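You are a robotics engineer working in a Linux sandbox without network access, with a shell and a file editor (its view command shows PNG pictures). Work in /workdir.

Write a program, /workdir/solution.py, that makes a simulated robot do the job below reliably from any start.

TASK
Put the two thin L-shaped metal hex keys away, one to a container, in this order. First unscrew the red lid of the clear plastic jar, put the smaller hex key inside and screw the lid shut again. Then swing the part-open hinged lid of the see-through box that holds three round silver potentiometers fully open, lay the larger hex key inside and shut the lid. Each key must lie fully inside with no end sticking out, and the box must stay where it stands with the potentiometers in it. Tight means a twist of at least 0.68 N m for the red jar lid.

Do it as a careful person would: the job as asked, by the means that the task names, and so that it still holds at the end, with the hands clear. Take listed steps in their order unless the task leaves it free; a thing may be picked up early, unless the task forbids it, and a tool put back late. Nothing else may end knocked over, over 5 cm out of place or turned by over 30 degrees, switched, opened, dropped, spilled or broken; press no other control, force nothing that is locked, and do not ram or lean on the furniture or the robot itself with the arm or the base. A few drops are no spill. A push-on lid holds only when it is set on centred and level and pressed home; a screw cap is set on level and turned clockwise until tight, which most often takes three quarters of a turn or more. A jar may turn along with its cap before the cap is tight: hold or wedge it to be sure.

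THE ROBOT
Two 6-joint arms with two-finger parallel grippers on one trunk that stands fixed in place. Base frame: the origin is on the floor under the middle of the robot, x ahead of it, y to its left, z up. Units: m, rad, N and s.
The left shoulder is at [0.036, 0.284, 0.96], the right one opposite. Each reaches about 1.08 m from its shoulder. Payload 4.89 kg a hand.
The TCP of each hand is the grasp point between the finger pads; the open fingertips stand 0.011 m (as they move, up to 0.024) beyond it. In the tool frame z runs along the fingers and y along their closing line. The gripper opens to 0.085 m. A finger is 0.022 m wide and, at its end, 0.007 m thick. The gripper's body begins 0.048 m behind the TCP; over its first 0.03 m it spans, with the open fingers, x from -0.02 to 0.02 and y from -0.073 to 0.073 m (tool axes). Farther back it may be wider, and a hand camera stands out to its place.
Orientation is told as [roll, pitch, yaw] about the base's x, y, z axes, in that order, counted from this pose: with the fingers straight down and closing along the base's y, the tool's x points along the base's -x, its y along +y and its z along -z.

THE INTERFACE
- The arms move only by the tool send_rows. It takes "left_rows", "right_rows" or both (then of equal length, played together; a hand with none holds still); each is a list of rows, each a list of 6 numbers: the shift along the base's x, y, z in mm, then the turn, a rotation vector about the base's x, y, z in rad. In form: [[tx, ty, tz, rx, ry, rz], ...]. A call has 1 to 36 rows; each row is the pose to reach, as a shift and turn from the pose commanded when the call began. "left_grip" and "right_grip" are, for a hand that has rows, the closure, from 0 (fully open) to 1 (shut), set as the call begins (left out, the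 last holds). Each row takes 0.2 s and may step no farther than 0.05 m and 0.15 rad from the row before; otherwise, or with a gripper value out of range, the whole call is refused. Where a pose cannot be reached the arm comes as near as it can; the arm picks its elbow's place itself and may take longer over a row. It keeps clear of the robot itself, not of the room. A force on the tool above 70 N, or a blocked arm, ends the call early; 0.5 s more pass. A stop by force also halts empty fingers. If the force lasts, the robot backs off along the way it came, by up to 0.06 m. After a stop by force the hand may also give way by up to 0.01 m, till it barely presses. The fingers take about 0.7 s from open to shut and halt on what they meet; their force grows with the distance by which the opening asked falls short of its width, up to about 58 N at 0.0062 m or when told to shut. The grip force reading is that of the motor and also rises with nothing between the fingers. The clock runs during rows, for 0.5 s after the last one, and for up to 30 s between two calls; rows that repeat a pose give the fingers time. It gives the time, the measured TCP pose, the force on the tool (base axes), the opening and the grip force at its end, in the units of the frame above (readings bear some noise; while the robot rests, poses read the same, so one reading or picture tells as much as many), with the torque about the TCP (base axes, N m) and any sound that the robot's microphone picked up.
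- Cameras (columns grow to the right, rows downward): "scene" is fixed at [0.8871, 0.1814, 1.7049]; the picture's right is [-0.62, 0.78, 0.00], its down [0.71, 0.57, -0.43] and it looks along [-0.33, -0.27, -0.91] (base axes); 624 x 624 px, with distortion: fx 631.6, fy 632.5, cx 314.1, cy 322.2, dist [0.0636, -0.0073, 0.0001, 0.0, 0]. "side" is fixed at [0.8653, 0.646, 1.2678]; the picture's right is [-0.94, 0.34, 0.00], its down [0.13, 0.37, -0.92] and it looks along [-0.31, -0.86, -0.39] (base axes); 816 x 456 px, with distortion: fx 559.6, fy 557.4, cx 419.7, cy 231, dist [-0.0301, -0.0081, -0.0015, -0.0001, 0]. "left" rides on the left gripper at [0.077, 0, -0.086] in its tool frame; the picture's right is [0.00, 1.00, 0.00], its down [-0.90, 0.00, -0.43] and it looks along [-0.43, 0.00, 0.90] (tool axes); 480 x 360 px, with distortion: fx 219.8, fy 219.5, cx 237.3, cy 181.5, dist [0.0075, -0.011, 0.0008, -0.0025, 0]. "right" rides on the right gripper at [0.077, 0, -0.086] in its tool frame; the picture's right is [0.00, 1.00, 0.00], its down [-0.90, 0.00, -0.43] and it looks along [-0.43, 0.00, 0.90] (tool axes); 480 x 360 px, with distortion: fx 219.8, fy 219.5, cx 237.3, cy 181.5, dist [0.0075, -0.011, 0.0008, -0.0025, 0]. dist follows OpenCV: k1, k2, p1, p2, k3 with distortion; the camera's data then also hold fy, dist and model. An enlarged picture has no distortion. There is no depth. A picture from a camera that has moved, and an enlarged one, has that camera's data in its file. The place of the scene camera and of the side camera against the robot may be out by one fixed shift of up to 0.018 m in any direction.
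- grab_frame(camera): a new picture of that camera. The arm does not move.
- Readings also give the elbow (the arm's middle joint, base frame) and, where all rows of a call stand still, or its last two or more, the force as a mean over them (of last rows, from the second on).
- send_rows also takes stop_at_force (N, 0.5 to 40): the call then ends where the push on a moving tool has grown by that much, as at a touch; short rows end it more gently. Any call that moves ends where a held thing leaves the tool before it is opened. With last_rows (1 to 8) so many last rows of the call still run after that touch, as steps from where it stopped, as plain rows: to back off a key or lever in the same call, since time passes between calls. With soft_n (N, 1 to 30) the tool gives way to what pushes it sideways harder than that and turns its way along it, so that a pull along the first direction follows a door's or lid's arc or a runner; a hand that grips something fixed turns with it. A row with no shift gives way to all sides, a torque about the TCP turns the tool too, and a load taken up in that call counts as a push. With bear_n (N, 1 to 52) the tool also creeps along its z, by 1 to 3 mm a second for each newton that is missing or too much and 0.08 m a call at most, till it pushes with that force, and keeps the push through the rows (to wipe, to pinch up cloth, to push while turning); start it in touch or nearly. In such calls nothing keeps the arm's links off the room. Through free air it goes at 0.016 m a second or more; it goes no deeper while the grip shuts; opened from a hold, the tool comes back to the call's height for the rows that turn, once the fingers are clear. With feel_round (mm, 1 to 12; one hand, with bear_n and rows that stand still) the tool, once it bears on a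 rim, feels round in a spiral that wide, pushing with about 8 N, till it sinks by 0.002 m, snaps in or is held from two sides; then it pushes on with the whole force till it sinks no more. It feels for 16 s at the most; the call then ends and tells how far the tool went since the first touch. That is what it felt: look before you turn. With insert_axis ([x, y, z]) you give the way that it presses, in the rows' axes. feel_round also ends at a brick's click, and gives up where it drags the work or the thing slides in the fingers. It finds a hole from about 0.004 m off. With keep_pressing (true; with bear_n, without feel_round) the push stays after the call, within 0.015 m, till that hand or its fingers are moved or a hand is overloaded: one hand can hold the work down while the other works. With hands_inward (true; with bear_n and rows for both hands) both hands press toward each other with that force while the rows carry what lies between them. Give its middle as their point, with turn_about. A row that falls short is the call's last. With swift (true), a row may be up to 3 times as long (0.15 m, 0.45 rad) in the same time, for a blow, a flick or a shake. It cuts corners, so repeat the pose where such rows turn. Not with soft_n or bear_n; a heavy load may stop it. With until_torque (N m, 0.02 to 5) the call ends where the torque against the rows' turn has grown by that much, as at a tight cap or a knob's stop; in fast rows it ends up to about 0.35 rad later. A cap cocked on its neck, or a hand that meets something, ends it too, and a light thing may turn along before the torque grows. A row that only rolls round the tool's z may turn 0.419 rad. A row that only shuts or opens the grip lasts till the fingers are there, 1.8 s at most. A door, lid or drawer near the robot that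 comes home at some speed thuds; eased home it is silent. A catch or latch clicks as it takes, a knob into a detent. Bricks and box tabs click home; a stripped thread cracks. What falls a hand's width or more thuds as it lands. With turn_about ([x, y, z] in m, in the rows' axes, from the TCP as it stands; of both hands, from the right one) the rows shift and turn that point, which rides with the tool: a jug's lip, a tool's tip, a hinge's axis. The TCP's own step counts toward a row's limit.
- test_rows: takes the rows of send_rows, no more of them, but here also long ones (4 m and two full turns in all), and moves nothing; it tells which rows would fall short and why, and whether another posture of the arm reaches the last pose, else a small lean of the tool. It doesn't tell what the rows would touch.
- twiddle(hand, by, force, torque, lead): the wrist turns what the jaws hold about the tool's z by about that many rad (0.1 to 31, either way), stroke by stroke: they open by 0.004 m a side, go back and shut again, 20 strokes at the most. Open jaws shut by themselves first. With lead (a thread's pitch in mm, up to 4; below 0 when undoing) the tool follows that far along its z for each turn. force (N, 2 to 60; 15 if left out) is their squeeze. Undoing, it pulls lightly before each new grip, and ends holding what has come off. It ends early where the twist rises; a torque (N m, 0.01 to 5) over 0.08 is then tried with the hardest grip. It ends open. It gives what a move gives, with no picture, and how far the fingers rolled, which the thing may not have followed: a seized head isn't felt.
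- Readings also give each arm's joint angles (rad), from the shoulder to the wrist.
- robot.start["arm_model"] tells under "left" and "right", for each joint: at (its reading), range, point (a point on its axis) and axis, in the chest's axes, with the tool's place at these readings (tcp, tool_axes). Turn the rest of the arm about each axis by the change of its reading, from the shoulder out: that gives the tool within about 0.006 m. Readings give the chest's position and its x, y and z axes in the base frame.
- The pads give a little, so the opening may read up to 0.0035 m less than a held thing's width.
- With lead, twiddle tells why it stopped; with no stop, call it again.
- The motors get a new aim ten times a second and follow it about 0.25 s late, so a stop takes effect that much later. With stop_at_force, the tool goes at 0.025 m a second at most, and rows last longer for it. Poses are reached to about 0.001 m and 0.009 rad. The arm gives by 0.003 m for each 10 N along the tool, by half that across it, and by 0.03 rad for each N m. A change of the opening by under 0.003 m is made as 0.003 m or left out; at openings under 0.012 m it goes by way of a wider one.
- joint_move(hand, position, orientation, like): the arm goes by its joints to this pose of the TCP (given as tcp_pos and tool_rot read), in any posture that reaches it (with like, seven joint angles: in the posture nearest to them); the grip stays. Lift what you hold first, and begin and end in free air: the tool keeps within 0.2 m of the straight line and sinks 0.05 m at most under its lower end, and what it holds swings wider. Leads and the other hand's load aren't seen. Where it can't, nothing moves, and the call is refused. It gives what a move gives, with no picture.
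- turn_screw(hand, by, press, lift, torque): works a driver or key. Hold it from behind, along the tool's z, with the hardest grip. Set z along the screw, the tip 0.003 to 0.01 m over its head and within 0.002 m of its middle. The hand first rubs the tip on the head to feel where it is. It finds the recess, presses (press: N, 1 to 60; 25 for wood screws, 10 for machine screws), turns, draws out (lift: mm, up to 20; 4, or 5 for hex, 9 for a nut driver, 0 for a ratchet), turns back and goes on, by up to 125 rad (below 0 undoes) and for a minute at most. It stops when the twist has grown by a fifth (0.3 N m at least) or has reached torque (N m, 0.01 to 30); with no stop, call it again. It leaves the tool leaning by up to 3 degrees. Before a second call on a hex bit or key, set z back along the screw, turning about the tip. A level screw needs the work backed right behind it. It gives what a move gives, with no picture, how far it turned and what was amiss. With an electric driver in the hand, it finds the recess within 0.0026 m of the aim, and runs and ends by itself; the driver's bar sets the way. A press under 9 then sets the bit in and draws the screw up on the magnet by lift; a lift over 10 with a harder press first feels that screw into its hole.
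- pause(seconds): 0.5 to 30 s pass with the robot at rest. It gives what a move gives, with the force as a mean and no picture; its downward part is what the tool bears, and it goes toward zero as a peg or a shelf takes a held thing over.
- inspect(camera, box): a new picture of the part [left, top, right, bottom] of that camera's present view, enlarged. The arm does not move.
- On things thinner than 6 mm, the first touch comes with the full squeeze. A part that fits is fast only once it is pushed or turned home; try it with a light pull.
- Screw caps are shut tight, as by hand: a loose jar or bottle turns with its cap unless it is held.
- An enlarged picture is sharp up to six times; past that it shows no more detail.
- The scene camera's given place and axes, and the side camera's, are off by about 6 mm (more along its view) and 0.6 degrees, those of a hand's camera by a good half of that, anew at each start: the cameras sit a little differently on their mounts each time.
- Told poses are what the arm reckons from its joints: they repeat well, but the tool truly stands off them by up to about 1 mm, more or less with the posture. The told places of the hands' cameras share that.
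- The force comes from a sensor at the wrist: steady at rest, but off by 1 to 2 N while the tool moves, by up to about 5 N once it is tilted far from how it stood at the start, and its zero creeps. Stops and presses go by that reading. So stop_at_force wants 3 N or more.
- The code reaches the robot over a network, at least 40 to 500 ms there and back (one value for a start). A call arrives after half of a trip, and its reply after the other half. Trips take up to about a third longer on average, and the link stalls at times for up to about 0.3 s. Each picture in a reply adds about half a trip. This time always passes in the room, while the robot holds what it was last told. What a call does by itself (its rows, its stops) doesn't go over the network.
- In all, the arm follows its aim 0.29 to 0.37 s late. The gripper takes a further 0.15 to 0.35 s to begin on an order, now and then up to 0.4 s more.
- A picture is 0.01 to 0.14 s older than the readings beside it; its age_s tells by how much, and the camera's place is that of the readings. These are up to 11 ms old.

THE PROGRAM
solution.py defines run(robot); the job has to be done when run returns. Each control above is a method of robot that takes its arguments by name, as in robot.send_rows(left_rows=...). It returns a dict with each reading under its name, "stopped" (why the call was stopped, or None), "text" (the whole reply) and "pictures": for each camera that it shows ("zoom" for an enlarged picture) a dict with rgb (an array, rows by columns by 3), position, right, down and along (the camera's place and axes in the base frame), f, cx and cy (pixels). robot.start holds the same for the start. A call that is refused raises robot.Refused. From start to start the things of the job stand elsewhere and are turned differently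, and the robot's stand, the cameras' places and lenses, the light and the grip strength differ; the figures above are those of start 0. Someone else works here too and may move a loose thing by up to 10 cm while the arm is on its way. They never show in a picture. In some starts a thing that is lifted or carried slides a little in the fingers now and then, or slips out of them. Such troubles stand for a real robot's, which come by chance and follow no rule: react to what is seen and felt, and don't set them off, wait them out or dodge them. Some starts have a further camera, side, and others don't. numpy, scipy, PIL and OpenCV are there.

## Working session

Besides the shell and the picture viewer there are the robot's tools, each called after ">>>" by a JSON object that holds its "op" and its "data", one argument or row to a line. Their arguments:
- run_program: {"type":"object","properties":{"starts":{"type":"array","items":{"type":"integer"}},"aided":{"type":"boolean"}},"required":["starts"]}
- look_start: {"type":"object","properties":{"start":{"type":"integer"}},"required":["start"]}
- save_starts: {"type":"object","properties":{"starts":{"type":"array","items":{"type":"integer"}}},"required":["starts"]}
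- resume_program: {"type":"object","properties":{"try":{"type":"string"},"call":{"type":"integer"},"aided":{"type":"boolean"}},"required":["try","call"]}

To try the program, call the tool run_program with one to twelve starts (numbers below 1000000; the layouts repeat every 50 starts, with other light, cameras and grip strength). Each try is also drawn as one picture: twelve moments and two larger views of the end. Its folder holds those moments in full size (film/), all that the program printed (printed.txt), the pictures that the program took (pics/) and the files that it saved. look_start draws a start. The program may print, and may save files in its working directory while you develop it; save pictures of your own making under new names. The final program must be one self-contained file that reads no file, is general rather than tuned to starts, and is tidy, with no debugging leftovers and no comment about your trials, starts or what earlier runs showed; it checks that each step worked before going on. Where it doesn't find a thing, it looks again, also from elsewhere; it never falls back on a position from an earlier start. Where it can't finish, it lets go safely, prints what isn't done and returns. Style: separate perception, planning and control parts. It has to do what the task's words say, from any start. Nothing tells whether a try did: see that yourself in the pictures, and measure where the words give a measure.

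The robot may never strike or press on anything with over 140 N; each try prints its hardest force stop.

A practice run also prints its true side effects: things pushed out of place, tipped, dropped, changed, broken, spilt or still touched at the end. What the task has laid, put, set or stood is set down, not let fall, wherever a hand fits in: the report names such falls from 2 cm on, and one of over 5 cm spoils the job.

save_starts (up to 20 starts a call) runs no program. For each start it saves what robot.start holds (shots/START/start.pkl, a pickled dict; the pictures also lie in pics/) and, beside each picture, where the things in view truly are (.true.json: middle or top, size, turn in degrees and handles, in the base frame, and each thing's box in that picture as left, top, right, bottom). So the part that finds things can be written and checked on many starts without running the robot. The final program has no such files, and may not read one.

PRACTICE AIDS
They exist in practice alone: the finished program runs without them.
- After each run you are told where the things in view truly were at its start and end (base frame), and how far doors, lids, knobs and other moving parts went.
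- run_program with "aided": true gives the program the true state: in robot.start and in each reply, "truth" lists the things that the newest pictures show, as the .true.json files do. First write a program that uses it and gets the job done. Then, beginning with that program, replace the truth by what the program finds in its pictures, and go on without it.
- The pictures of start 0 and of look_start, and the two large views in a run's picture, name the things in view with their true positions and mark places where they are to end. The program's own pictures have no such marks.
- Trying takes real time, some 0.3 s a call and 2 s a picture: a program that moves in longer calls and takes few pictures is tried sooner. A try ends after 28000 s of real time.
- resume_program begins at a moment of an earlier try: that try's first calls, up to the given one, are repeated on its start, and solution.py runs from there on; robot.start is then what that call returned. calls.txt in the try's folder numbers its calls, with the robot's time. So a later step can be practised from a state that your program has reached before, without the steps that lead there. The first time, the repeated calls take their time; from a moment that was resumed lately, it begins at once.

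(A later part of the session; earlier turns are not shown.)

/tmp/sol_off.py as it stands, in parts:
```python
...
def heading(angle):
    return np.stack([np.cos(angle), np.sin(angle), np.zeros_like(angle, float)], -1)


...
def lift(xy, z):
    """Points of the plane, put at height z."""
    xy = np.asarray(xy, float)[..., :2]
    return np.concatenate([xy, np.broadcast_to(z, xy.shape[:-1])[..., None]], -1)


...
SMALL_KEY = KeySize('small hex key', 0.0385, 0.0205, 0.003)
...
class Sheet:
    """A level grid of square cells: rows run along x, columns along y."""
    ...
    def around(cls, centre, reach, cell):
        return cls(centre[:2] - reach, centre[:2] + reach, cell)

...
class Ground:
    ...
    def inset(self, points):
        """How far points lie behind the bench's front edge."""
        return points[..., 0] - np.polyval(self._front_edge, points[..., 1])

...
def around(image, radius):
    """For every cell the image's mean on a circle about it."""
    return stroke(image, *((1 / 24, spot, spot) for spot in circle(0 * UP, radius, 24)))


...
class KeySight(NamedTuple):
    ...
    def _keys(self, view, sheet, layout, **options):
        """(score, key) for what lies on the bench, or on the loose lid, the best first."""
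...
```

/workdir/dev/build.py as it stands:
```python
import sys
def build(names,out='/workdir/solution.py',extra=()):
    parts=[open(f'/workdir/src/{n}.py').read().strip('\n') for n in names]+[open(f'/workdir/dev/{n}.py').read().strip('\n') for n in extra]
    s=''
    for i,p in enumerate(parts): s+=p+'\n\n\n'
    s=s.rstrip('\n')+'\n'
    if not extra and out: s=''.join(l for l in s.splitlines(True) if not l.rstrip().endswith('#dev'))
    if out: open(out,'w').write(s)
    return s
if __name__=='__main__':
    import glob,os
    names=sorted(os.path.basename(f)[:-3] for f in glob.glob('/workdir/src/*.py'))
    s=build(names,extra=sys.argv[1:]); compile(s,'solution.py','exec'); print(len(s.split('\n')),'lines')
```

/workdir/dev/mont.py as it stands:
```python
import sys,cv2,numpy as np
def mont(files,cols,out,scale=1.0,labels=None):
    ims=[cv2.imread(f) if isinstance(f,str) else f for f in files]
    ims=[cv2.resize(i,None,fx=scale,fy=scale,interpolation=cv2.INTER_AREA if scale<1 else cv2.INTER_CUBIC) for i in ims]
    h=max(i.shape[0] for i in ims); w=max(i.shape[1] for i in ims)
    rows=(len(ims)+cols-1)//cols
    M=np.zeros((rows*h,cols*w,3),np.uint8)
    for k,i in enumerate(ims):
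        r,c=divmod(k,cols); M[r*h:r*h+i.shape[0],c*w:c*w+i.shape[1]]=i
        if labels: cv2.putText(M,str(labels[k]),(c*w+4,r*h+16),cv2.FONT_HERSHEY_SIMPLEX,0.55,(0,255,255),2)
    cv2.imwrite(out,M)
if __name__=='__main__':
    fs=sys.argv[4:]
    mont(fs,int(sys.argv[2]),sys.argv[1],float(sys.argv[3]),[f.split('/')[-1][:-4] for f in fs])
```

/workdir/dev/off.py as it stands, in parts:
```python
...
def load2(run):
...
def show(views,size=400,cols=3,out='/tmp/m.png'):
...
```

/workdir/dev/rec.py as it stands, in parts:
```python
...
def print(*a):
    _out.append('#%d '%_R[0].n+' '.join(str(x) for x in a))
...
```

```bash
cd /workdir && cat src/22_ground.py src/32_layout.py src/15_shapes.py src/42_skills.py
```

```text
def disc(radius):
    reach = math.ceil(radius)
    return np.uint8(np.hypot(*np.ogrid[-reach:reach + 1, -reach:reach + 1]) <= radius + 0.3)


class Stereo:
    """The surface that two views taken side by side along y show, by its parallax against the bench."""

    def __init__(self, pair, height):
        first, second = sorted(pair, key=lambda view: view.pose.p[1])
        self.eye, self.height = first.pose.p, height
        self.sheet = Sheet(np.array(WORK_AREA[0]) - (0, 0.35), np.array(WORK_AREA[1]) + 0.3, 0.002)
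        self.plane, pictures, masks = self.sheet.points(height), [], []
        for view in (first, second):
            colours, shown = view.sample(self.plane, cv2.GaussianBlur(np.float32(view.rgb), (0, 0), 0.6))
            shown = cv2.morphologyEx(np.uint8(shown), cv2.MORPH_OPEN, disc(20))
            pictures.append(np.uint8(15.9 * np.sqrt(colours)) * shown[..., None])
            masks.append(cv2.erode(shown, disc(4)) > 0)
        matcher = cv2.StereoSGBM_create(minDisparity=-6, numDisparities=48, blockSize=5, P1=600, P2=2400,
                                        disp12MaxDiff=1, uniquenessRatio=10, speckleWindowSize=60, speckleRange=1,
                                        mode=cv2.STEREO_SGBM_MODE_HH)
        parallax = cv2.medianBlur(matcher.compute(*pictures), 5) / 16 * self.sheet.cell
        partner = self.sheet.index(self.plane - parallax[..., None] * (0, 1, 0))
        self.valid = (parallax > -6 * self.sheet.cell) & masks[0] & masks[1][partner]
        share = parallax / (second.pose.p[1] - self.eye[1] + parallax)
        self.points = self.plane + (self.eye - self.plane) * share[..., None]

    def sees_through(self, points):
        """Which points hang in what this pair shows to be free air."""
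        surface = cv2.dilate(np.where(self.valid, self.points[..., 2], np.inf), disc(3))
        return surface[self.sheet.index(seen_against(self.eye, points, self.height))] < points[:, 2] - 0.025


class Ground:
    """The bench: its height, where it is bare, and how high the things that are no part of the job stand on it."""

    def __init__(self, pairs, height):
        self.height, self.sheet = height, Sheet(*WORK_AREA, 0.004)
        stereos = [Stereo(pair, height) for pair in pairs]
        points = np.vstack([stereo.points[stereo.valid] for stereo in stereos])
        backdrop = np.vstack([stereo.plane[stereo.valid] for stereo in stereos])
        inside = ((points[:, :2] > WORK_AREA[0]) & (points[:, :2] < WORK_AREA[1])).all(1)
        level = self._density(points[inside & (abs(points[:, 2] - height) < 0.006)])
        patches = ndimage.label(cv2.morphologyEx(np.uint8(level > 1.5), cv2.MORPH_OPEN, disc(4)))[0]
        self.bare = patches == 1 + np.bincount(patches[patches > 0] - 1, minlength=1).argmax()
        if self.bare.sum() * self.sheet.cell ** 2 < 0.05:
            raise Trouble('no bench to be seen')
        front = self.sheet.place(np.column_stack([self.bare.argmax(0), range(self.sheet.shape[1])]))[self.bare.any(0)]
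        self._front_edge = stats.siegelslopes(*front.T)
        points = points[inside & (points[:, 2] > height + 0.012) & (self.inset(backdrop) > 0.01)]
        points = points[~np.any([stereo.sees_through(points) for stereo in stereos], 0)]
        self.tops = np.zeros(self.sheet.shape, np.float32)
        np.maximum.at(self.tops, self.sheet.index(points), points[:, 2])
        self.tops = cv2.morphologyEx(self.tops * (self._density(points) > 1), cv2.MORPH_CLOSE, disc(2))
        self._drop_specks()

    def _density(self, points):
        counts = np.zeros(self.sheet.shape)
        np.add.at(counts, self.sheet.index(points), 1)
        return ndimage.uniform_filter(counts, 3)

    def inset(self, points):
        """How far points lie behind the bench's front edge."""
        return points[..., 0] - np.polyval(self._front_edge, points[..., 1])

    def strike(self, centre, radius):
        """Takes a thing of the job off the map, as it has a model of its own."""
        self.tops[apart(self.sheet.points(0), centre) < radius] = 0
        self._drop_specks()

    def _drop_specks(self):
        """Drops what is too small to be a thing, and what has no foot, as bare bench shows under all of it."""
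        patches = ndimage.label(self.tops > 0)[0]
        sizes, feet = (np.bincount(patches.ravel(), weights)[patches] for weights in (None, ~self.bare.ravel()))
        self.tops[(sizes < 25) | (feet < 0.1 * sizes)] = 0

    def clutter(self, margin):
        return cv2.dilate(self.tops, disc(margin / self.sheet.cell))
class Layout:
    """Where the things of the job stand, as last seen: the jar's foot, the top of its lid, the box and the keys."""

    def __init__(self, ground):
        self.ground = ground
        self.jar, self.lid, self.box, self.keys = None, None, None, {}
        self.jar_home, self.doubted = None, []

    @property
    def jar_covered(self):
        return self.lid is not None and self.lid[2] > self.ground.height + JAR_HEIGHT

    @property
    def lid_is_loose(self):
        return self.lid is not None and not self.jar_covered

    @property
    def jar_top(self):
        """The middle of the red edge that shows: the lid's, or else the ring's."""
        return self.lid if self.jar_covered else self.jar + RING_HEIGHT * UP

    @property
    def jar_is_away(self):
        return self.jar_home is not None and self.jar is not None and apart(self.jar, self.jar_home) > 0.02

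    def doubts(self, key):
        """How often a key that was seen just so has failed to be there."""
        return sum(key.is_like(other, 0.012) for other in self.doubted)

    def in_jar(self, points):
        return self.jar is not None and (apart(points, self.jar) < JAR_RADIUS) & (points[..., 2] < self.jar[2] + JAR_HEIGHT)

    def in_box(self, points):
        return self.box is not None and (abs(self.box.pose.local(points)) < (*BOX_HALF, BOX_HEIGHT)).all(-1)

    def encloses(self, points):
        return np.all(self.in_jar(points) | self.in_box(points))

    def open_bench(self, points):
        """Which points lie on the bench, outside the containers and the clutter."""
        free = (self.ground.inset(points) > -0.005) & (self.ground.tops[self.ground.sheet.index(points)] == 0)
        return free & np.logical_not(self.in_jar(points) | self.in_box(points))

    def _jar_posts(self):
        wall = (JAR_RADIUS - NECK_RADIUS) / 2
        return post_rows(circle(self.jar + JAR_HEIGHT * UP, NECK_RADIUS + wall, 90), wall)

    def _box_posts(self, flap):
        pose, angle, pots = self.box
        corners = (BOX_HALF - BOX_WALL / 2) * np.array([(-1, -1), (1, -1), (1, 1), (-1, 1), (-1, -1)])
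        posts = [post_rows(pose.apply(along_line(lift(corners, BOX_HEIGHT), 0.002)), BOX_WALL / 2),
                 post_rows(pose.apply(np.vstack([pots, pots + TERMINALS]) + POT_HEIGHT * UP), POT_RADIUS),
                 post_rows(pose.apply(pots + SHAFT_HEIGHT * UP), SHAFT_RADIUS)]
        for radius in np.arange(0, FLAP_LENGTH + FLAP_TAB, 0.003) if flap else ():
            half = np.array([0, BOX_HALF[1] if radius < FLAP_LENGTH + 0.002 else TAB_HALF, 0])
            middle = flap_point(angle, radius) + 0.002 * UP
            posts.append(post_rows(pose.apply(along_line([middle - half, middle + half], 0.003)), 0.002))
        return np.vstack(posts)

    def posts(self, without=()):
        """Posts for all known things but those named: 'jar', 'lid', 'flap' or a key's size."""
        posts = [np.zeros((0, 4))]
        if self.jar is not None and 'jar' not in without:
            posts.append(self._jar_posts())
        if self.lid is not None and ('jar' if self.jar_covered else 'lid') not in without:
            posts.append(post_rows(self.lid, LID_RADIUS))
        if self.box is not None:
            posts.append(self._box_posts('flap' not in without))
        return np.vstack(posts + [key_posts(key) for size, key in self.keys.items() if size not in without])

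    def relief(self, without=(), arms=()):
        return Relief(self.ground, np.vstack([self.posts(without)] + [arm_posts(arm) for arm in arms]))


def free_spots(relief, near, clearance):
    """Places on the bare bench with that much room about them: those with more room and near by come first."""
    ground = relief.ground
    spots = ground.sheet.points(ground.height)
    free = ground.bare & (ground.inset(spots) > 0) & (relief.room(spots[..., None, :], MARGINS[0]) > 0)
    room = ndimage.distance_transform_edt(free)[::3, ::3] * ground.sheet.cell
    spots, room = spots[::3, ::3][room > clearance], room[room > clearance]
    return spots[np.argsort(apart(spots, near) - 3 * np.minimum(room, clearance + 0.035))]
# ======================================================================================
# Shapes of the gripper and of the things of the job
# ======================================================================================

FULL_OPENING = 0.085
PAD_HALF_WIDTH, PAD_THICKNESS = 0.011, 0.0068
CAMERA_IN_TOOL = np.array([0.077, 0.0, -0.086])


def fingertip(opening):
    """How far the fingertips stand beyond the TCP."""
    return math.sqrt(0.0575 ** 2 - (opening / 2 - 0.0057) ** 2) - 0.033


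def finger_points(opening, side):
    """The skin of one finger with its links, in the tool frame."""
    y, z = opening / 2, fingertip(opening)
    outline = along_line([(y, z - 0.037), (y, z), (y + PAD_THICKNESS, z), (y + PAD_THICKNESS, z - 0.007),
                          (y + 0.013, z - 0.007), (y + 0.013, z - 0.035), (y + 0.031, z - 0.045),
                          (y + 0.031, z - 0.052), (0.074, -0.06), (0.074, -0.095), (0.037, -0.1)], 0.008)
    half_width = np.interp(z - outline[:, 1], [0.033, 0.043, 0.08], [PAD_HALF_WIDTH, 0.014, 0.02])
    return np.vstack([np.column_stack([share * half_width, side * outline[:, 0], outline[:, 1]])
                      for share in (-1, -0.33, 0.33, 1)])


def hand_points(opening):
    """The skin of the whole hand with its camera, in the tool frame."""
    camera = along_line([(0.037, -0.122), (0.073, -0.117), (0.097, -0.103), (0.088, -0.082), (0.064, -0.096)], 0.012)
    socket = along_line([(-0.03, -0.082), (-0.053, -0.082), (-0.053, -0.119)], 0.012)
    sides = [np.insert(np.vstack([camera, socket]), 1, y, axis=1) for y in (-0.015, 0.0, 0.015)]
    housing = [circle(z * UP, radius, 14) for z, radius in ((-0.048, 0.02), (-0.1, 0.039), (-0.125, 0.039))]
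    return np.vstack([finger_points(opening, -1), finger_points(opening, 1), *sides, *housing])


def hand_silhouette(opening):
    """Convex pieces of the hand that hide part of its own camera's picture, in the tool frame."""
    fingers = [finger_points(opening, side) for side in (-1, 1)]
    tips = [points[points[:, 2] > fingertip(opening) - 0.04] for points in fingers]
    roots = np.vstack([points[points[:, 2] < fingertip(opening) - 0.03] for points in fingers])
    return [np.vstack([part + 0.003 * shift for shift in circle(0 * UP, 1, 4)]) for part in (*tips, roots)]


JAR_RADIUS, JAR_HEIGHT, JAR_FLOOR, NECK_RADIUS = 0.040, 0.086, 0.004, 0.031
RING_RADIUS, RING_HEIGHT = 0.036, 0.069
LID_RADIUS, LID_HEIGHT, SHUT_JAR_HEIGHT = 0.0365, 0.018, 0.089

# The box's frame stands on the bench under its middle; x points to the hinge, y runs along the hinge.
BOX_HALF = np.array([0.031, 0.0525])
BOX_HEIGHT, BOX_WALL = 0.036, 0.002
HINGE = np.array([0.031, 0.0, 0.037])
FLAP_LENGTH, FLAP_TAB, TAB_HALF, FLAP_OPEN = 0.062, 0.006, 0.012, radians(120)
POT_PITCH, POT_OFFSET, POT_RADIUS, POT_HEIGHT = 0.0313, 0.003, 0.012, 0.016
SHAFT_RADIUS, SHAFT_HEIGHT, TERMINALS = 0.004, 0.032, np.array([-0.008, 0.0, 0.0])


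class KeySize(NamedTuple):
    name: str
    long: float
    short: float
    thick: float


SMALL_KEY = KeySize('small hex key', 0.0385, 0.0205, 0.003)
LARGE_KEY = KeySize('large hex key', 0.058, 0.0265, 0.004)
KEY_BEND = radians(85)


class Key(NamedTuple):
    """A hex key. Its frame sits in the bend, x along the long arm; the short arm is on that side (+1 or -1) of y."""
    size: KeySize
    side: int
    pose: Pose

    def skeleton(self, step=0.004):
        """The middle line in the key's own frame, from the long arm's end to the short arm's."""
        return along_line([(self.size.long, 0, 0), (0, 0, 0), self.size.short * heading(self.side * KEY_BEND)], step)

    def line(self):
        return self.pose.apply(self.skeleton())

    @property
    def middle(self):
        return self.line().mean(0)

    @property
    def is_level(self):
        return np.ptp(self.line()[:, 2]) < 0.0001

    def is_like(self, other, tolerance):
        return other.size == self.size and length(other.line() - self.line()).max() < tolerance


class Load(NamedTuple):
    """What a hand carries: its width between the fingers, its skin in the tool frame, and the key if it is one."""
    name: str
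    width: float
    points: np.ndarray
    key: Key = None


LID_LOAD = Load('jar lid', 2 * LID_RADIUS, circle(LID_HEIGHT * UP, LID_RADIUS))


class Box(NamedTuple):
    """The parts box, the angle of its hinged lid (the flap) and the feet of the potentiometers in its frame."""
    pose: Pose
    angle: float
    pots: np.ndarray


def flap_point(angle, radius):
    """The point of the flap's middle line at that distance from the hinge, in the box's frame."""
    return HINGE + radius * np.array([-math.cos(angle), 0.0, math.sin(angle)])

# ======================================================================================
# Control: work in contact
# ======================================================================================

TIGHTEN_TO = 1.0


def grip_across(arm, width, name, tolerance=0.005):
    if abs(arm.set_opening(0.0) - width) > tolerance:
        arm.set_opening(FULL_OPENING)
        raise Trouble(f'the {arm.side} hand did not get hold of the {name}')
    return arm.opening


def lift_off(arm, load):
    """Lifts what the fingers have gripped, and makes sure that it has come along."""
    arm.load = load
    arm.nudge(HOVER * UP, step=0.006)
    if not arm.holds_load:
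        raise Trouble(f'the {load.name} is not in the {arm.side} hand')


def come_down(arm, pose):
    """Takes the open fingers straight down about a thing."""
    if arm.move(pose, 0.006, stop_at_force=5.0):
        raise Trouble(f'the {arm.side} hand met something on its way down')


def unscrew(arm):
    """Turns the lid stroke by stroke until a light pull takes it off; the hand begins open, about the lid."""
    rise = THREAD_PITCH * STROKE / math.tau * UP
    for stroke_count in range(1, 10):
        grip_across(arm, 2 * LID_RADIUS, 'jar lid')
        if arm.nudge(rise, STROKE):
            raise Trouble('the jar lid does not turn')
        if stroke_count >= 4:
            level = arm.pose
            if not arm.nudge(0.014 * UP, stop_at_force=6.0):
                return
            arm.move(level, 0.002)
        arm.set_opening(FULL_OPENING)
        arm.nudge(spin=-STROKE, spin_step=0.3)
    raise Trouble('the jar lid does not come off')


def seat_lid(arm, seated):
    """Sets the lid on the neck from just above the rim; where it catches on the rim, it feels round for the way in."""
    arm.touch_down(arm.pose.p[2] - seated + 0.006)
    if arm.pose.p[2] > seated + 0.006:
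        arm.feel_round(0.005)
    if abs(arm.pose.p[2] - seated) > 0.006:
        raise Trouble('the lid does not sit on the jar')


def screw_on(arm, start):
    """Turns the seated lid down, stroke by stroke from the start pose, until it binds."""
    sink = -THREAD_PITCH * STROKE / math.tau * UP
    for count in range(9):
        arm.set_opening(FULL_OPENING)
        arm.follow(between(arm.pose, start.shifted(min(count, 3) * sink), 0.003, 0.14))
        grip_across(arm, 2 * LID_RADIUS, 'jar lid')
        if arm.nudge(sink, -STROKE, spin_step=0.1, until_torque=0.5):
            print('bound in stroke', count)  #dev
            if count == 0:
                raise Trouble('the jar lid sits askew')
            return
    raise Trouble('the jar lid does not get tight')


def tighten(arm):
    """Goes on in small turns until the wrist, at rest, reads a twist well above the one asked; tells that twist."""
    arm.set_opening(FULL_OPENING)
    arm.rest()
    zero, twist = arm.torque[2], 0.0
    grip_across(arm, 2 * LID_RADIUS, 'jar lid')
    for _ in range(15):
        arm.nudge(spin=-0.035)
        twist = arm.torque[2] - zero
        if twist > TIGHTEN_TO:
            return twist
    raise Trouble(f'the jar lid takes a twist of only {twist:.2f} N m')


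def set_down(arm, pose):
    """Lowers the load at the pose until it is borne, and lets go."""
    if arm.move(pose.shifted(0.007 * UP), 0.008) or not arm.touch_down(0.016) or not arm.holds_load:
        raise Trouble(f'the {arm.load.name} was not set down')
    arm.set_opening(0.02 if arm.load.key else FULL_OPENING)


def grip_key(grasp):
    """Shuts the fingers on the key, and gives it as a load."""
    key = grasp.held
    if not -0.001 < grasp.arm.set_opening(0.0) - key.size.thick < 0.0018:
        grasp.arm.set_opening(grasp.opening)
        raise Trouble(f'the {grasp.arm.side} hand did not get hold of the {key.size.name}')
    return Load(key.size.name, key.size.thick, key.line(), key)


def set_tips_down(arm, pose, floor, ease):
    """Lowers the fingers to the pose; where they are to stand on a floor, they feel for it and ease off again."""
    on_floor = pose.apply(hand_points(arm.opening))[:, 2].min() < floor + 0.002
    come_down(arm, pose.shifted(0.007 * UP))
    if arm.touch_down(0.014 if on_floor else 0.007):
        arm.nudge(ease * UP)


def shove(arm, pose, floor, shift):
    set_tips_down(arm, pose, floor, 0.0015)
    arm.nudge(shift, step=0.004, stop_at_force=5.0)
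    arm.nudge(HOVER * UP, step=0.01)


def take_by_the_end(grasp):
    """Slides the fingers about the end of a key that sticks out into the air, and takes it."""
    grasp.arm.move(grasp.pose, 0.004, stop_at_force=4.0)
    lift_off(grasp.arm, grip_key(grasp))


def let_in(arm, poses):
    """Takes the key down along the poses, lets it go at the last, or at a touch just before, and comes back."""
    size = arm.load.key.size
    for pose in poses[1:]:
        if arm.move(pose, 0.004, stop_at_force=4.0):
            arm.nudge(0.003 * UP)
            break
    arrived = arm.holds_load and arm.pose.p[2] < poses[-1].p[2] + 0.007
    if arrived:
        arm.set_opening(release_opening(size))
        arm.load = None
    arm.move(poses[0].shifted(0.01 * UP), 0.01)
    if not arrived:
        raise Trouble(f'the {size.name} did not go in as planned')
```

```bash
cd /workdir && cat dev/off.py dev/summ.py; ls runs | tail -30; cat runs/028*82*/out.txt 2>/dev/null | head -80
```

```text
import sys,glob,os,pickle,time
sys.path.insert(0,'/workdir/dev')
from build import build
from mont import mont
_names=sorted(os.path.basename(f)[:-3] for f in glob.glob('/workdir/src/*.py'))
open('/tmp/sol_off.py','w').write(build(_names,out=None))
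exec(compile(open('/tmp/sol_off.py').read(),'/tmp/sol_off.py','exec'))
np.set_printoptions(precision=4,suppress=True,linewidth=200)
IDENT=Pose(np.zeros(3),np.eye(3))
def load(run,corr=None):
    log=pickle.load(open(f'/workdir/runs/{run}/log.pkl','rb')); out=[]
    for e in log:
        for c,p in e['pictures'].items():
            if 'rgb' not in p: continue
            cam=e['kw'].get('camera',c); st=e['state']; hand=(); tool=None
            if cam in('left','right'):
                tool=Pose(np.array(st[cam+'_tcp_pos']),Rotation.from_euler('xyz',st[cam+'_tool_rot']).as_matrix()@TOOL_DOWN)
                hand=[tool.apply(x) for x in hand_silhouette(max(0,st[cam+'_width']))]
                p={**p,'position':tool.apply(CAMERA_IN_TOOL)}
            v=View(cam,p,(corr or {}).get(cam,IDENT),hand); v.tag=e['tag'] or 'start'; v.truth=e['truth']; v.call=e['call']; v.tool=tool; v.state=st
            out.append(v)
    return out
def bgr(a): return np.ascontiguousarray(np.clip(a,0,255).astype(np.uint8)[...,::-1])
def topview(a): return np.ascontiguousarray(a[::-1,::-1])
RUNS12=[f'012_start{s}' for s in (8,10,22,26,43,47,15,48,36,11,17,25)]
RUNS13=[f'013_start{s}' for s in (3,27,33,20,42,45)]
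def getlog(run):
    run=str(run)
    if '_' not in run: run=os.path.basename(sorted(glob.glob(f'/workdir/runs/*_start{run}'))[-1])
    return pickle.load(open(f'/workdir/runs/{run}/log.pkl','rb'))
def toolpose(st,side): return Pose(np.array(st[side+'_tcp_pos']),Rotation.from_euler('xyz',st[side+'_tool_rot']).as_matrix()@TOOL_DOWN)
def load2(run):
    log,ex=getlog(run); out={}; corr={c:Pose(*v) for c,v in ex.get('corr',{}).items()}
    for e in log:
        for c,p in e['pictures'].items():
            cam=e['kw'].get('camera',c); st=e['state']; hand=(); tool=None; p={**p,'rgb':cv2.imdecode(p['rgb'],1)}
            if cam in('left','right'):
                tool=toolpose(st,cam); hand=[tool.apply(x) for x in hand_silhouette(max(0,st[cam+'_width']))]
                p={**p,'position':tool.apply(CAMERA_IN_TOOL)}
            v=View(cam,p,corr.get(cam,IDENT),hand); v.tag=e['tag']; v.truth=e['truth']; v.call=e['call']; v.tool=tool; v.state=st
            out[e['call'] or cam]=v
    L=None
    if 'ground' in ex:
        g=Ground.__new__(Ground); g.__dict__.update(ex['ground']); g.height=float(g.height); g.sheet=Sheet(*WORK_AREA,0.004); L=Layout(g)
    return out,L
def show(views,size=400,cols=3,out='/tmp/m.png'):
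    ims=[]
    for v in views:
        im=bgr(v.rgb) if hasattr(v,'rgb') else v
        im=cv2.resize(im,(size,size),interpolation=cv2.INTER_AREA)
        if hasattr(v,'call'): cv2.putText(im,f'{v.call} {v.camera}',(5,18),0,0.6,(255,0,0),2)
        ims.append(im)
    while len(ims)%cols: ims.append(ims[0]*0)
    cv2.imwrite(out,np.vstack([np.hstack(ims[i:i+cols]) for i in range(0,len(ims),cols)]))
def boxviews():
    out=[]
    for d,h,a in pickle.load(open('/tmp/boxviews.pkl','rb')):
        v=View.__new__(View); v.__dict__.update(d); v.told=Pose(*v.told); v.correction=Pose(*v.correction); out.append((v,h,a))
    return out
import sys,glob,re
for f in sorted(glob.glob(f'/workdir/runs/{sys.argv[1]}_*/out.txt') or glob.glob(f'/workdir/runs/{sys.argv[1]}_*/printed.txt')):
    L=[l.strip() for l in open(f)]; done=sum('Done:' in l for l in L)
    keep=[re.sub(r'Trouble with ','',l)[:130] for l in L if not any(w in l for w in('Done:','holder sees','flap ','bound in stroke 2','askew score')) and l]
    keep=[re.sub(r'#\d+ (hover look|changed|pressed at)',lambda m:m.group(1)[0],l) for l in keep]; keep=[l[:8] if l.startswith('p 0.') else l for l in keep]
    print(f.split('/')[3][4:],done,' | '.join(keep)[:900])
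026_start76
026_start77
026_start89
026_start96
026_start97
026_start98
027_start55
027_start65
027_start66
027_start67
027_start70
027_start71
027_start73
027_start74
027_start75
027_start76
027_start78
027_start79
028_start79
028_start80
028_start81
028_start82
028_start83
028_start84
028_start85
028_start86
028_start87
028_start88
028_start90
028_start91
#43 Done: find the things.
#52 holder sees [-1.4  1.5 89. ]
#89 Done: open the jar.
#101 hover look None 2.12
#113 askew score 0.37
#113 askew small hex key [0.8309, 0.4363, 0.8605] 0.061 [0.832 0.489 0.866]
#113 Trouble with "put the small key into the jar": the small hex key does not lie as it seemed to.
#131 askew score 0.43
#131 askew small hex key [0.8321, 0.4892, 0.8605] 0.061 [0.888 0.483 0.872]
#153 askew score 0.72
#153 askew small hex key [0.8884, 0.4828, 0.8605] 0.061 [0.898 0.515 0.877]
#155 clearing False False True True
#179 askew score 0.73
#179 askew small hex key [0.8863, 0.5218, 0.8605] 0.061 [0.899 0.524 0.876]
#181 clearing False False True True
#205 askew score 0.73
#205 askew small hex key [0.8922, 0.5361, 0.8605] 0.061 [0.898 0.524 0.878]
#207 clearing False False True True
#225 hover look 0.9 2.51
#231 Trouble with "put the small key into the jar": the left hand did not get hold of the small hex key.
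#246 askew score 0.73
#246 askew small hex key [0.8853, 0.5644, 0.8605] 0.061 [0.9   0.522 0.875]
#262 hover look None 2.19
#279 askew score 0.62
#279 askew small hex key [0.8671, 0.5135, 0.8605] 0.061 [0.9   0.52  0.877]
#286 Trouble with "put the small key into the jar": the small hex key does not lie as it seemed to.
#298 askew score 0.37
#298 askew small hex key [0.8304, 0.4358, 0.8605] 0.061 [0.832 0.489 0.866]
#320 askew score 0.44
#320 askew small hex key [0.832, 0.4887, 0.8605] 0.061 [0.89  0.479 0.869]
#322 clearing False False True True
#346 askew score 0.73
#346 askew small hex key [0.8854, 0.5642, 0.8605] 0.061 [0.901 0.521 0.873]
#353 hover look 1.8 2.55
#359 Trouble with "put the small key into the jar": the left hand did not get hold of the small hex key.
#377 askew score 0.7
#377 askew small hex key [0.8672, 0.5137, 0.8605] 0.061 [0.899 0.524 0.876]
#398 askew score 0.68
#398 askew small hex key [0.8672, 0.5137, 0.8605] 0.061 [0.899 0.524 0.876]
#410 hover look None 2.11
#427 askew score 0.36
#427 askew small hex key [0.8293, 0.4365, 0.8605] 0.061 [0.832 0.489 0.866]
#427 Trouble with "put the small key into the jar": the small hex key does not lie as it seemed to.
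#445 askew score 0.44
#445 askew small hex key [0.8315, 0.4889, 0.8605] 0.061 [0.889 0.482 0.87 ]
#467 askew score 0.73
#467 askew small hex key [0.8892, 0.4818, 0.8605] 0.061 [0.898 0.514 0.878]
#469 clearing False False True True
#493 askew score 0.73
#493 askew small hex key [0.8857, 0.5209, 0.8605] 0.061 [0.898 0.523 0.877]
#507 hover look 3.2 2.13
#536 changed 446
#536 Done: put the small key into the jar.
#543 holder sees [-1.4  2.1 69. ]
#571 bound in stroke 2
#588 Done: screw the jar shut.
#590 flap 48.9
#597 flap 120.0
#597 Done: open the box.
#605 hover look 3.2 1.75
#619 changed 569
#619 Done: lay the large key into the box.
#620 flap 120.0
#625 pressed at 0.03890152818282544
#628 flap 0.0
#628 Done: shut the box.
#630 Done: draw the hands back.
```

```bash
cd /workdir && python dev/tr.py 028_start82 20 46; cat > /tmp/b1.py <<'E'
exec(open('/workdir/dev/off.py').read())
V,L=load2('028_start82')
ks=[k for k in V if isinstance(k,int) and 22<k<114]
print([(k,V[k].camera) for k in ks])
show([V['scene']]+[V[k] for k in ks if k<44]+[V[k] for k in ks if 95<k<114],size=330,cols=5)
E
python /tmp/b1.py
```

```text
20 survey r7 [700.2,-159.9,1200.1] y0 w20.4
21 survey/picture PIC right
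22 survey r20 [740.3,-200.4,1120.1] y90 w20.4
23 survey/picture PIC right
24 survey r18 [739.6,-159.6,1250.4] y150 w20.4
25 survey/picture PIC right
26 survey r7 [739.5,-240.0,1250.2] y151 w20.4
27 survey/picture PIC right
28 survey r24 [518.5,-434.0,1210.2] y32 w20.4
29 survey r8 [451.4,-449.9,1200.3] y0 w20.4
30 achieve/everything/_scene_views PIC scene
31 achieve/everything/_scene_views PIC scene
32 achieve/everything/_scene_views PIC scene
33 achieve/everything/_scene_views PIC scene
34 ve/everything/jar/_look_near/_look_at/_face/go r21 [822.2,-148.8,1063.7] y19 w20.4
35 ieve/everything/jar/_look_near/_look_at/glance PIC right
36 ve/everything/box/_look_near/_look_at/_face/go r10 [798.8,47.3,1025.9] y32 w20.4
37 ieve/everything/box/_look_near/_look_at/glance PIC right
38 e/everything/_look_near/_look_at/_face/go/park r24 [451.5,-450.7,1190.5] y0 w20.4
39 e/everything/_look_near/_look_at/_face/go/park r2 [449.8,-450.0,1200.1] y0 w20.4
40 chieve/everything/_look_near/_look_at/_face/go l19 [684.9,165.1,987.3] y-22 w20.4
41 achieve/everything/_look_near/_look_at/glance PIC left
42 chieve/everything/_look_near/_look_at/_face/go l15 [898.7,426.1,987.2] y-0 w20.4
43 achieve/everything/_look_near/_look_at/glance PIC left
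44 _is_open/jar/_look_near/_look_at/_face/go/park l21 [449.8,449.6,1200.5] y-0 w20.4
45 e/jar_is_open/jar/_look_near/_look_at/_face/go r22 [827.4,-149.6,1064.1] y19 w20.4
46 eve/jar_is_open/jar/_look_near/_look_at/glance PIC right
[(23, 'right'), (25, 'right'), (27, 'right'), (30, 'scene'), (31, 'scene'), (32, 'scene'), (33, 'scene'), (35, 'right'), (37, 'right'), (41, 'left'), (43, 'left'), (46, 'right'), (50, 'left'), (52, 'left'), (57, 'right'), (60, 'right'), (89, 'right'), (91, 'right'), (93, 'right'), (96, 'left'), (97, 'left'), (98, 'scene'), (101, 'left'), (103, 'left'), (105, 'left'), (107, 'left'), (109, 'left'), (113, 'right')]
```

View /tmp/m.png

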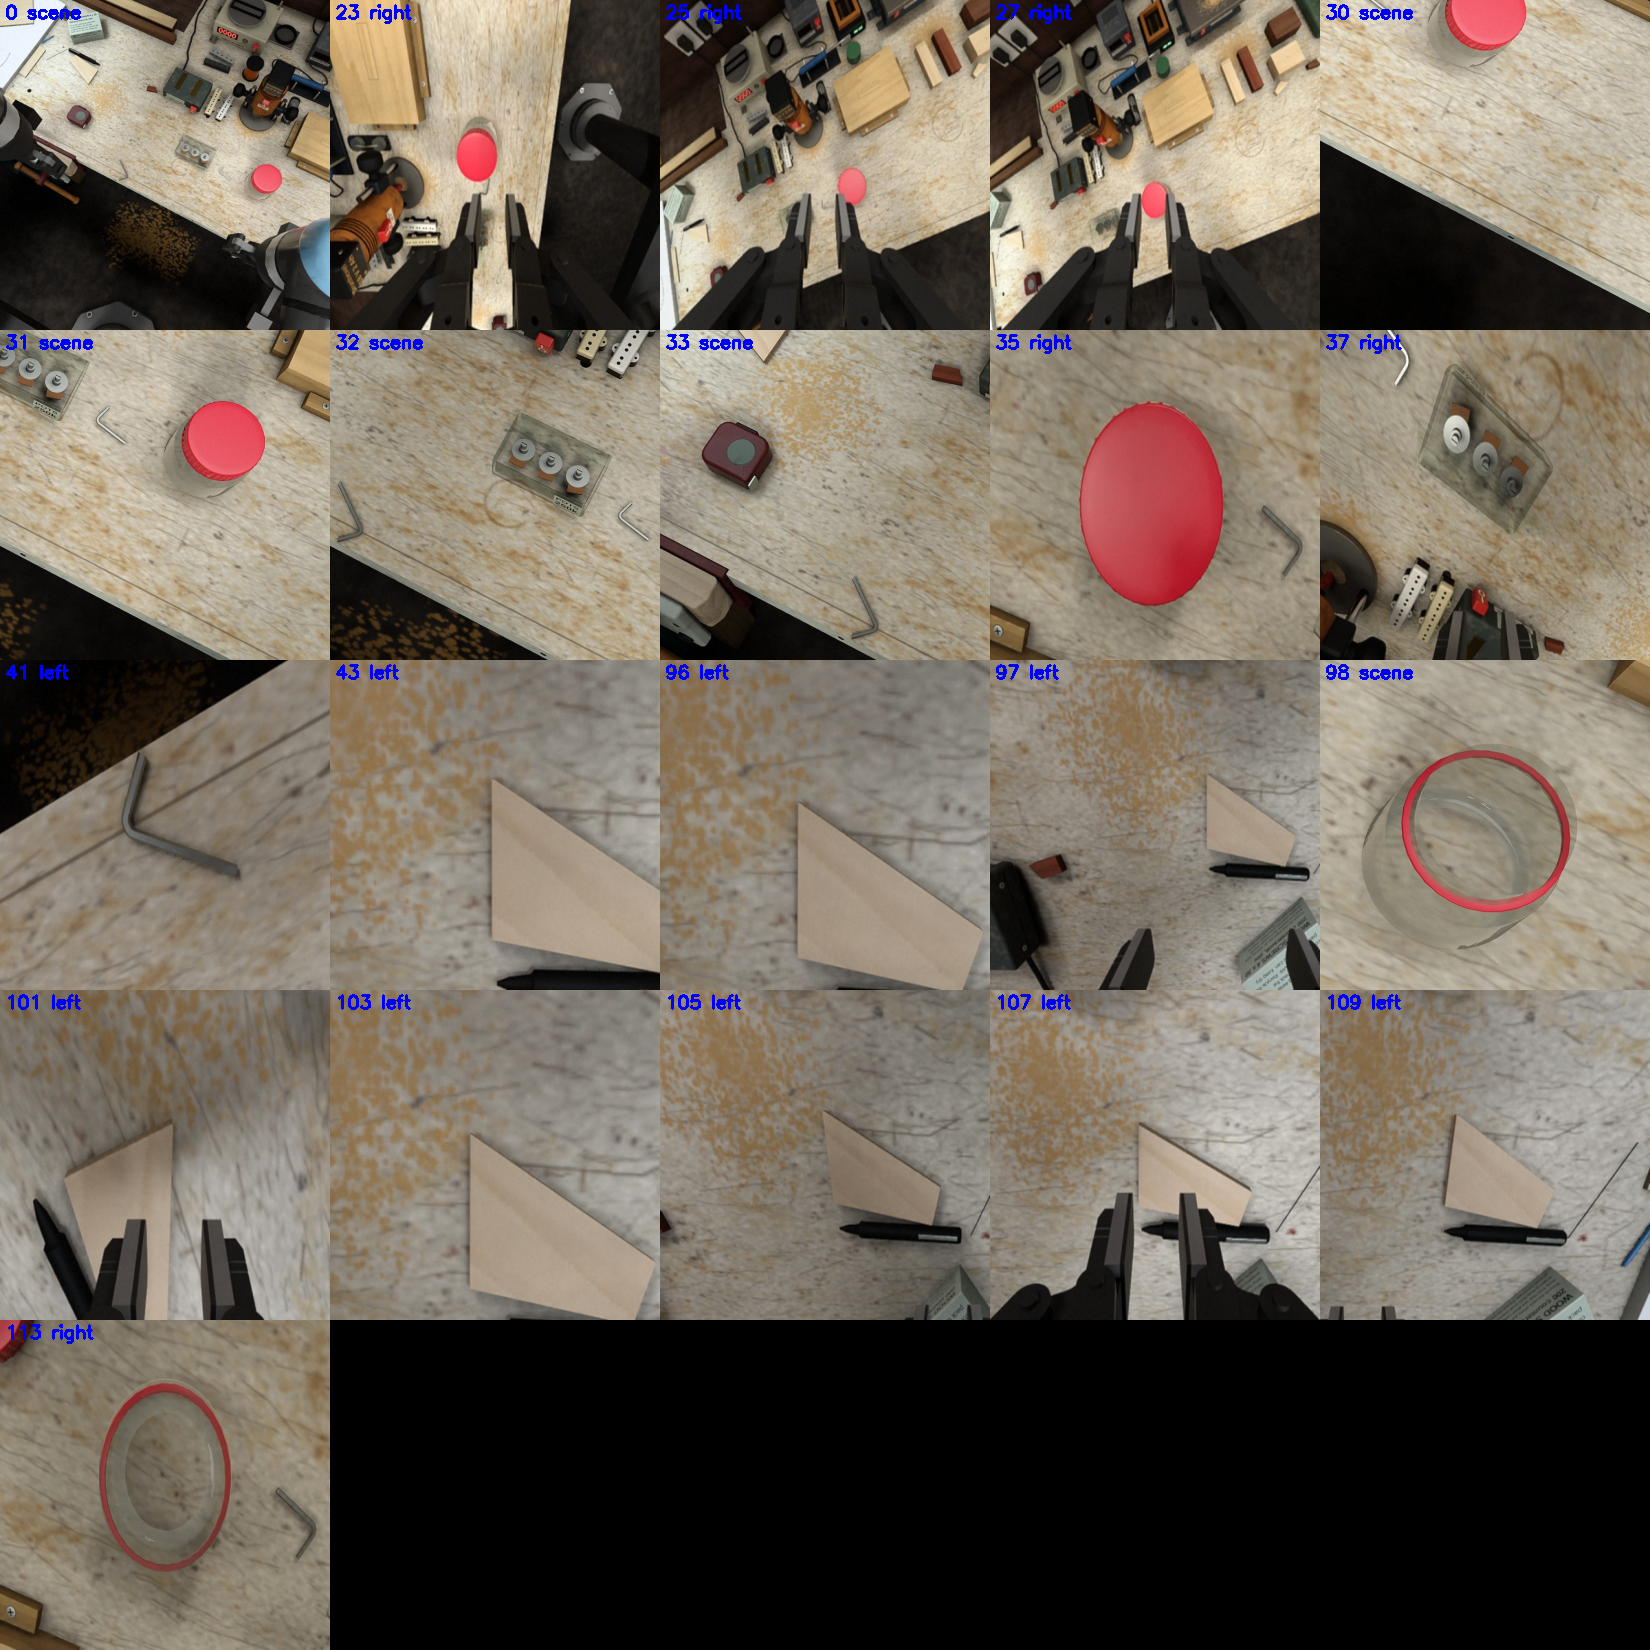

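```bash
cd /workdir && cat /tmp/a9.py; cat dev/keyeval.py; cat > /tmp/b2.py <<'E'
exec(open('/workdir/dev/off.py').read())
V,L=load2('028_start82')
g=L.ground
row = lift(np.column_stack([np.zeros(4), 0.22 * (np.arange(4) - 1.7)]), g.height)
tiles = row + np.outer(0.13 - g.inset(row), heading(0.0))
for t,k in zip(tiles,(30,31,32,33)):
    for s,key in KeySight(SMALL_KEY)._keys(V[k],Sheet.around(t,0.17,0.001),L,least=0.2): print(k,round(float(s),2),key.size.name,key.middle)
for k,p in ((43,(0.83,0.436)),(96,(0.83,0.436)),(101,(0.83,0.436)),(103,(0.83,0.436)),(35,(0.761,-0.07)),(113,(0.761,-0.07))):
    print(k,[(round(float(s),2),key.size.name,key.middle) for s,key in KeySight(SMALL_KEY)._keys(V[k],Sheet.around(lift(np.array(p),g.height),0.06,0.0006),L,least=0.2)])
E
python /tmp/b2.py
```

```text
exec(open('dev/off.py').read())
def truekey(t,size):
    off={SMALL_KEY:(14.5,6.5),LARGE_KEY:(22.7,8)}[size]
    R=about_z(radians(t['yaw']+147)); return Key(size,1,Pose(lift(np.array(t['centre'])-R@np.array([*off,0])/1000,0.86+size.thick/2),R))
runs=[f.split('/')[1] for f in sorted(glob.glob('runs/02[2356]*/log.pkl'))]
o=''
for run in runs[int(sys.argv[1])::2]:
    V,L=load2(run); S=[v for v in V.values() if 'everything/_scene_views' in v.tag][:4]
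    T=S[0].truth
    if len(S)<4 or 'small hex key' not in T: continue
    ground=L.ground; row = lift(np.column_stack([np.zeros(4), 0.22 * (np.arange(4) - 1.7)]), ground.height)
    tiles = row + np.outer(0.13 - ground.inset(row), heading(0.0))
    L.jar=lift(T['plastic jar']['centre'],ground.height); ground.strike(L.jar,0.06); b=lift(T['clear parts box']['centre'],ground.height); ground.strike(b,0.08)
    L.box=Box(Pose(b,np.eye(3)),0.87,np.zeros((3,3)))
    o+=run[1:].replace('_start','_')
    for size in (LARGE_KEY,SMALL_KEY):
        k=truekey(T[size.name],size); sp=Lookout._spots(type('o',(),dict(TILE_REACH=0.17,layout=L)),KeySight(size),list(zip(tiles,S)))
        o+=' '+str(next((i for i,p in enumerate(sp) if apart(p,k.middle)<0.02),'-'))
    o+=' | '
print(o)
exec(open('/workdir/dev/off.py').read())
def keyviews():
    for run,c,d,large,pose,h in pickle.load(open('/tmp/keyviews.pkl','rb')):
        v=View.__new__(View); v.__dict__.update(d); v.told=Pose(*v.told); v.correction=Pose(*v.correction); v.tool=Pose(*v.tool)
        v.rgb=cv2.imdecode(v.rgb,1); v.open=cv2.imdecode(v.open,0)
        yield run,v,Key(LARGE_KEY if large else SMALL_KEY,1,Pose(*pose)),h
if __name__=='__main__':
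    rows=[]
    for run,v,k,h in keyviews():
        sh=Sheet.around(k.middle,0.06,0.0006); best={}
        near=apart(sh.points(0),k.pose.p)<0.03; close=apart(sh.points(0),k.pose.p)<0.004
        for (size,side,deg),s in key_scores(v,sh,h+k.size.thick/2,range(0,360,5)):
            n='right' if size==k.size else 'wrong'
            best[n]=max(best.get(n,0),s[close if n=='right' else near].max())
        rows.append((run,v.call,k.size.name[:5],'last_look/glance' in v.tag,best['right'],best['wrong']))
    R=np.array([r[4:] for r in rows]); ratio=R[:,1]/R[:,0]
    for nm in('small','large'):
        m=np.array([r[2]==nm for r in rows]); print(nm,m.sum(),'right pct',np.percentile(R[m,0],[0,2,5,25,50]).round(2),'ratio pct',np.percentile(ratio[m],[0,5,50,75,90,95,98,100]).round(2))
    for i in np.argsort(-ratio)[:16]: print(rows[i][:4],R[i].round(2))
31 0.44 small hex key [ 0.7599 -0.0674  0.862 ]
31 0.26 small hex key [ 0.8764 -0.2529  0.862 ]
31 0.24 small hex key [ 0.7996 -0.0177  0.862 ]
32 0.55 large hex key [0.6297 0.1877 0.862 ]
32 0.42 small hex key [ 0.7599 -0.0674  0.862 ]
32 0.3 large hex key [0.7934 0.0814 0.862 ]
32 0.24 small hex key [ 0.7996 -0.0177  0.862 ]
32 0.22 large hex key [0.7896 0.0221 0.862 ]
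32 0.22 small hex key [0.7818 0.0192 0.862 ]
32 0.21 small hex key [0.5725 0.0804 0.862 ]
32 0.21 small hex key [ 0.5738 -0.0032  0.862 ]
32 0.21 small hex key [0.5735 0.0436 0.862 ]
32 0.21 large hex key [ 0.6152 -0.0669  0.862 ]
32 0.2 small hex key [0.7655 0.0583 0.862 ]
33 0.55 large hex key [0.6297 0.1877 0.862 ]
33 0.44 small hex key [0.8388 0.4252 0.862 ]
33 0.22 small hex key [0.6279 0.2574 0.862 ]
43 [(0.35, 'small hex key', array([0.8311, 0.4358, 0.862 ]))]
96 [(0.34, 'small hex key', array([0.8383, 0.4259, 0.862 ]))]
101 [(0.32, 'large hex key', array([0.8465, 0.4256, 0.862 ]))]
103 [(0.36, 'small hex key', array([0.8305, 0.4358, 0.862 ])), (0.22, 'large hex key', array([0.8283, 0.4141, 0.862 ]))]
35 [(0.55, 'small hex key', array([ 0.7611, -0.0678,  0.862 ]))]
113 [(0.56, 'small hex key', array([ 0.7611, -0.0678,  0.862 ]))]
```

```bash
cd /workdir && python dev/keyeval.py | head -2; grep -v "score" runs/028_start88/out.txt | sed -n 1,60p; cat > /tmp/b1.py <<'E'
exec(open('/workdir/dev/off.py').read())
V,L=load2('028_start88')
ks=[k for k in V if isinstance(k,int) and 315<k<372]
print([(k,V[k].camera) for k in ks])
show([V[k] for k in ks][:15],size=330,cols=5)
E
python /tmp/b1.py
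```

```text
small 139 right pct [0.17 0.33 0.37 0.46 0.5 ] ratio pct [0.38 0.43 0.53 0.56 0.62 0.67 0.72 1.29]
large 86 right pct [0.13 0.23 0.4  0.48 0.53] ratio pct [0.58 0.61 0.72 0.76 0.84 0.91 1.16 1.7 ]
#41 Done: find the things.
#49 holder sees [-3.1  0.6 89. ]
#87 Done: open the jar.
#98 hover look 4.2 2.11
#105 Trouble with "put the small key into the jar": the right hand did not get to [ 0.761 -0.382  0.918]: stopped in row 14 (right hand): the held thing left the tool; the commanded pose is now the measured one.
#123 hover look None 5.91
#140 Trouble with "put the small key into the jar": the right hand did not get to [ 0.756 -0.377  0.92 ]: stopped in row 10 (right hand): the held thing left the tool; the commanded pose is now the measured one.
#158 hover look 1.9 2.39
#164 Trouble with "put the small key into the jar": the small hex key is not in the right hand.
#180 hover look 2.0 2.24
#201 Trouble with "put the small key into the jar": the right hand did not get to [ 0.832 -0.222  1.001]: stopped in row 22 (right hand): the held thing left the tool; the commanded pose is now the measured one.
#220 hover look 0.9 2.35
#248 changed 357
#248 Done: put the small key into the jar.
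#255 holder sees [-3.4  0.9 69. ]
#283 bound in stroke 2
#300 Done: screw the jar shut.
#302 flap 48.3
#308 flap 82.5
#313 flap 120.0
#313 Done: open the box.
#322 hover look 2.7 1.94
#329 Trouble with "lay the large key into the box": the right hand did not get to [ 0.81  -0.024  0.93 ]: stopped in row 17 (right hand): the held thing left the tool; the commanded pose is now the measured one.
#345 clearing False False False False
#345 Trouble with "lay the large key into the box": no hand gets at the large hex key.
#361 askew large hex key [0.9693, -0.04, 0.8606] 0.061 [0.975 0.017 0.881]
#376 askew large hex key [0.9686, -0.041, 0.8606] 0.061 [0.99  0.014 0.884]
#378 clearing False False False False
#378 Trouble with "lay the large key into the box": no hand gets at the large hex key.
#400 askew large hex key [0.9902, 0.0144, 0.8606] 0.061 [0.999 0.022 0.888]
#415 askew large hex key [0.9693, -0.0399, 0.8606] 0.061 [0.982 0.015 0.883]
#417 clearing False False False False
#417 Trouble with "lay the large key into the box": no hand gets at the large hex key.
#433 askew large hex key [0.9691, -0.0397, 0.8606] 0.061 [0.983 0.011 0.889]
#456 askew large hex key [0.9829, 0.0114, 0.8606] 0.061 [0.978 0.015 0.883]
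#458 clearing False False False False
#458 Trouble with "lay the large key into the box": no hand gets at the large hex key.
#472 askew large hex key [0.9687, -0.0403, 0.8606] 0.061 [0.99  0.015 0.882]
#480 clearing False False False False
#480 Trouble with "lay the large key into the box": no hand gets at the large hex key.
#494 askew large hex key [0.9707, -0.0388, 0.8606] 0.061 [0.978 0.016 0.881]
#517 askew large hex key [0.9776, 0.0156, 0.8606] 0.061 [0.978 0.02  0.898]
#526 Trouble with "lay the large key into the box": the right hand did not get hold of the large hex key.
#543 askew large hex key [0.9687, -0.0406, 0.8606] 0.061 [1.013 0.014 0.867]
#568 askew large hex key [1.0129, 0.0144, 0.8606] 0.061 [1.    0.015 0.88 ]
#570 clearing False False False False
#570 Trouble with "lay the large key into the box": no hand gets at the large hex key.
#584 askew large hex key [0.9715, -0.0005, 0.8606] 0.061 [0.972 0.034 0.877]
#599 askew large hex key [0.9689, -0.0396, 0.8606] 0.061 [1.    0.014 0.871]
#601 clearing False False False False
#601 Trouble with "lay the large key into the box": no hand gets at the large hex key.
#619 askew large hex key [0.9698, -0.0411, 0.8606] 0.061 [0.997 0.013 0.872]
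#630 Trouble with "lay the large key into the box": the left hand did not get hold of the large hex key.
#645 clearing False False False False
#645 Trouble with "lay the large key into the box": no hand gets at the large hex key.
#664 clearing False False False False
#664 Trouble with "lay the large key into the box": no hand gets at the large hex key.
#693 askew large hex key [0.9525, -0.0168, 0.8606] 0.061 [0.98  0.037 0.865]
#695 clearing False False False False
#695 Trouble with "lay the large key into the box": no hand gets at the large hex key.
[(316, 'right'), (317, 'right'), (318, 'scene'), (322, 'right'), (334, 'right'), (335, 'right'), (337, 'right'), (339, 'right'), (341, 'right'), (343, 'right'), (344, 'right'), (345, 'scene'), (346, 'right'), (347, 'right'), (348, 'right'), (351, 'right'), (354, 'right'), (356, 'right'), (358, 'right'), (361, 'right'), (362, 'right'), (364, 'right'), (365, 'right'), (367, 'right'), (369, 'right'), (371, 'right')]
```

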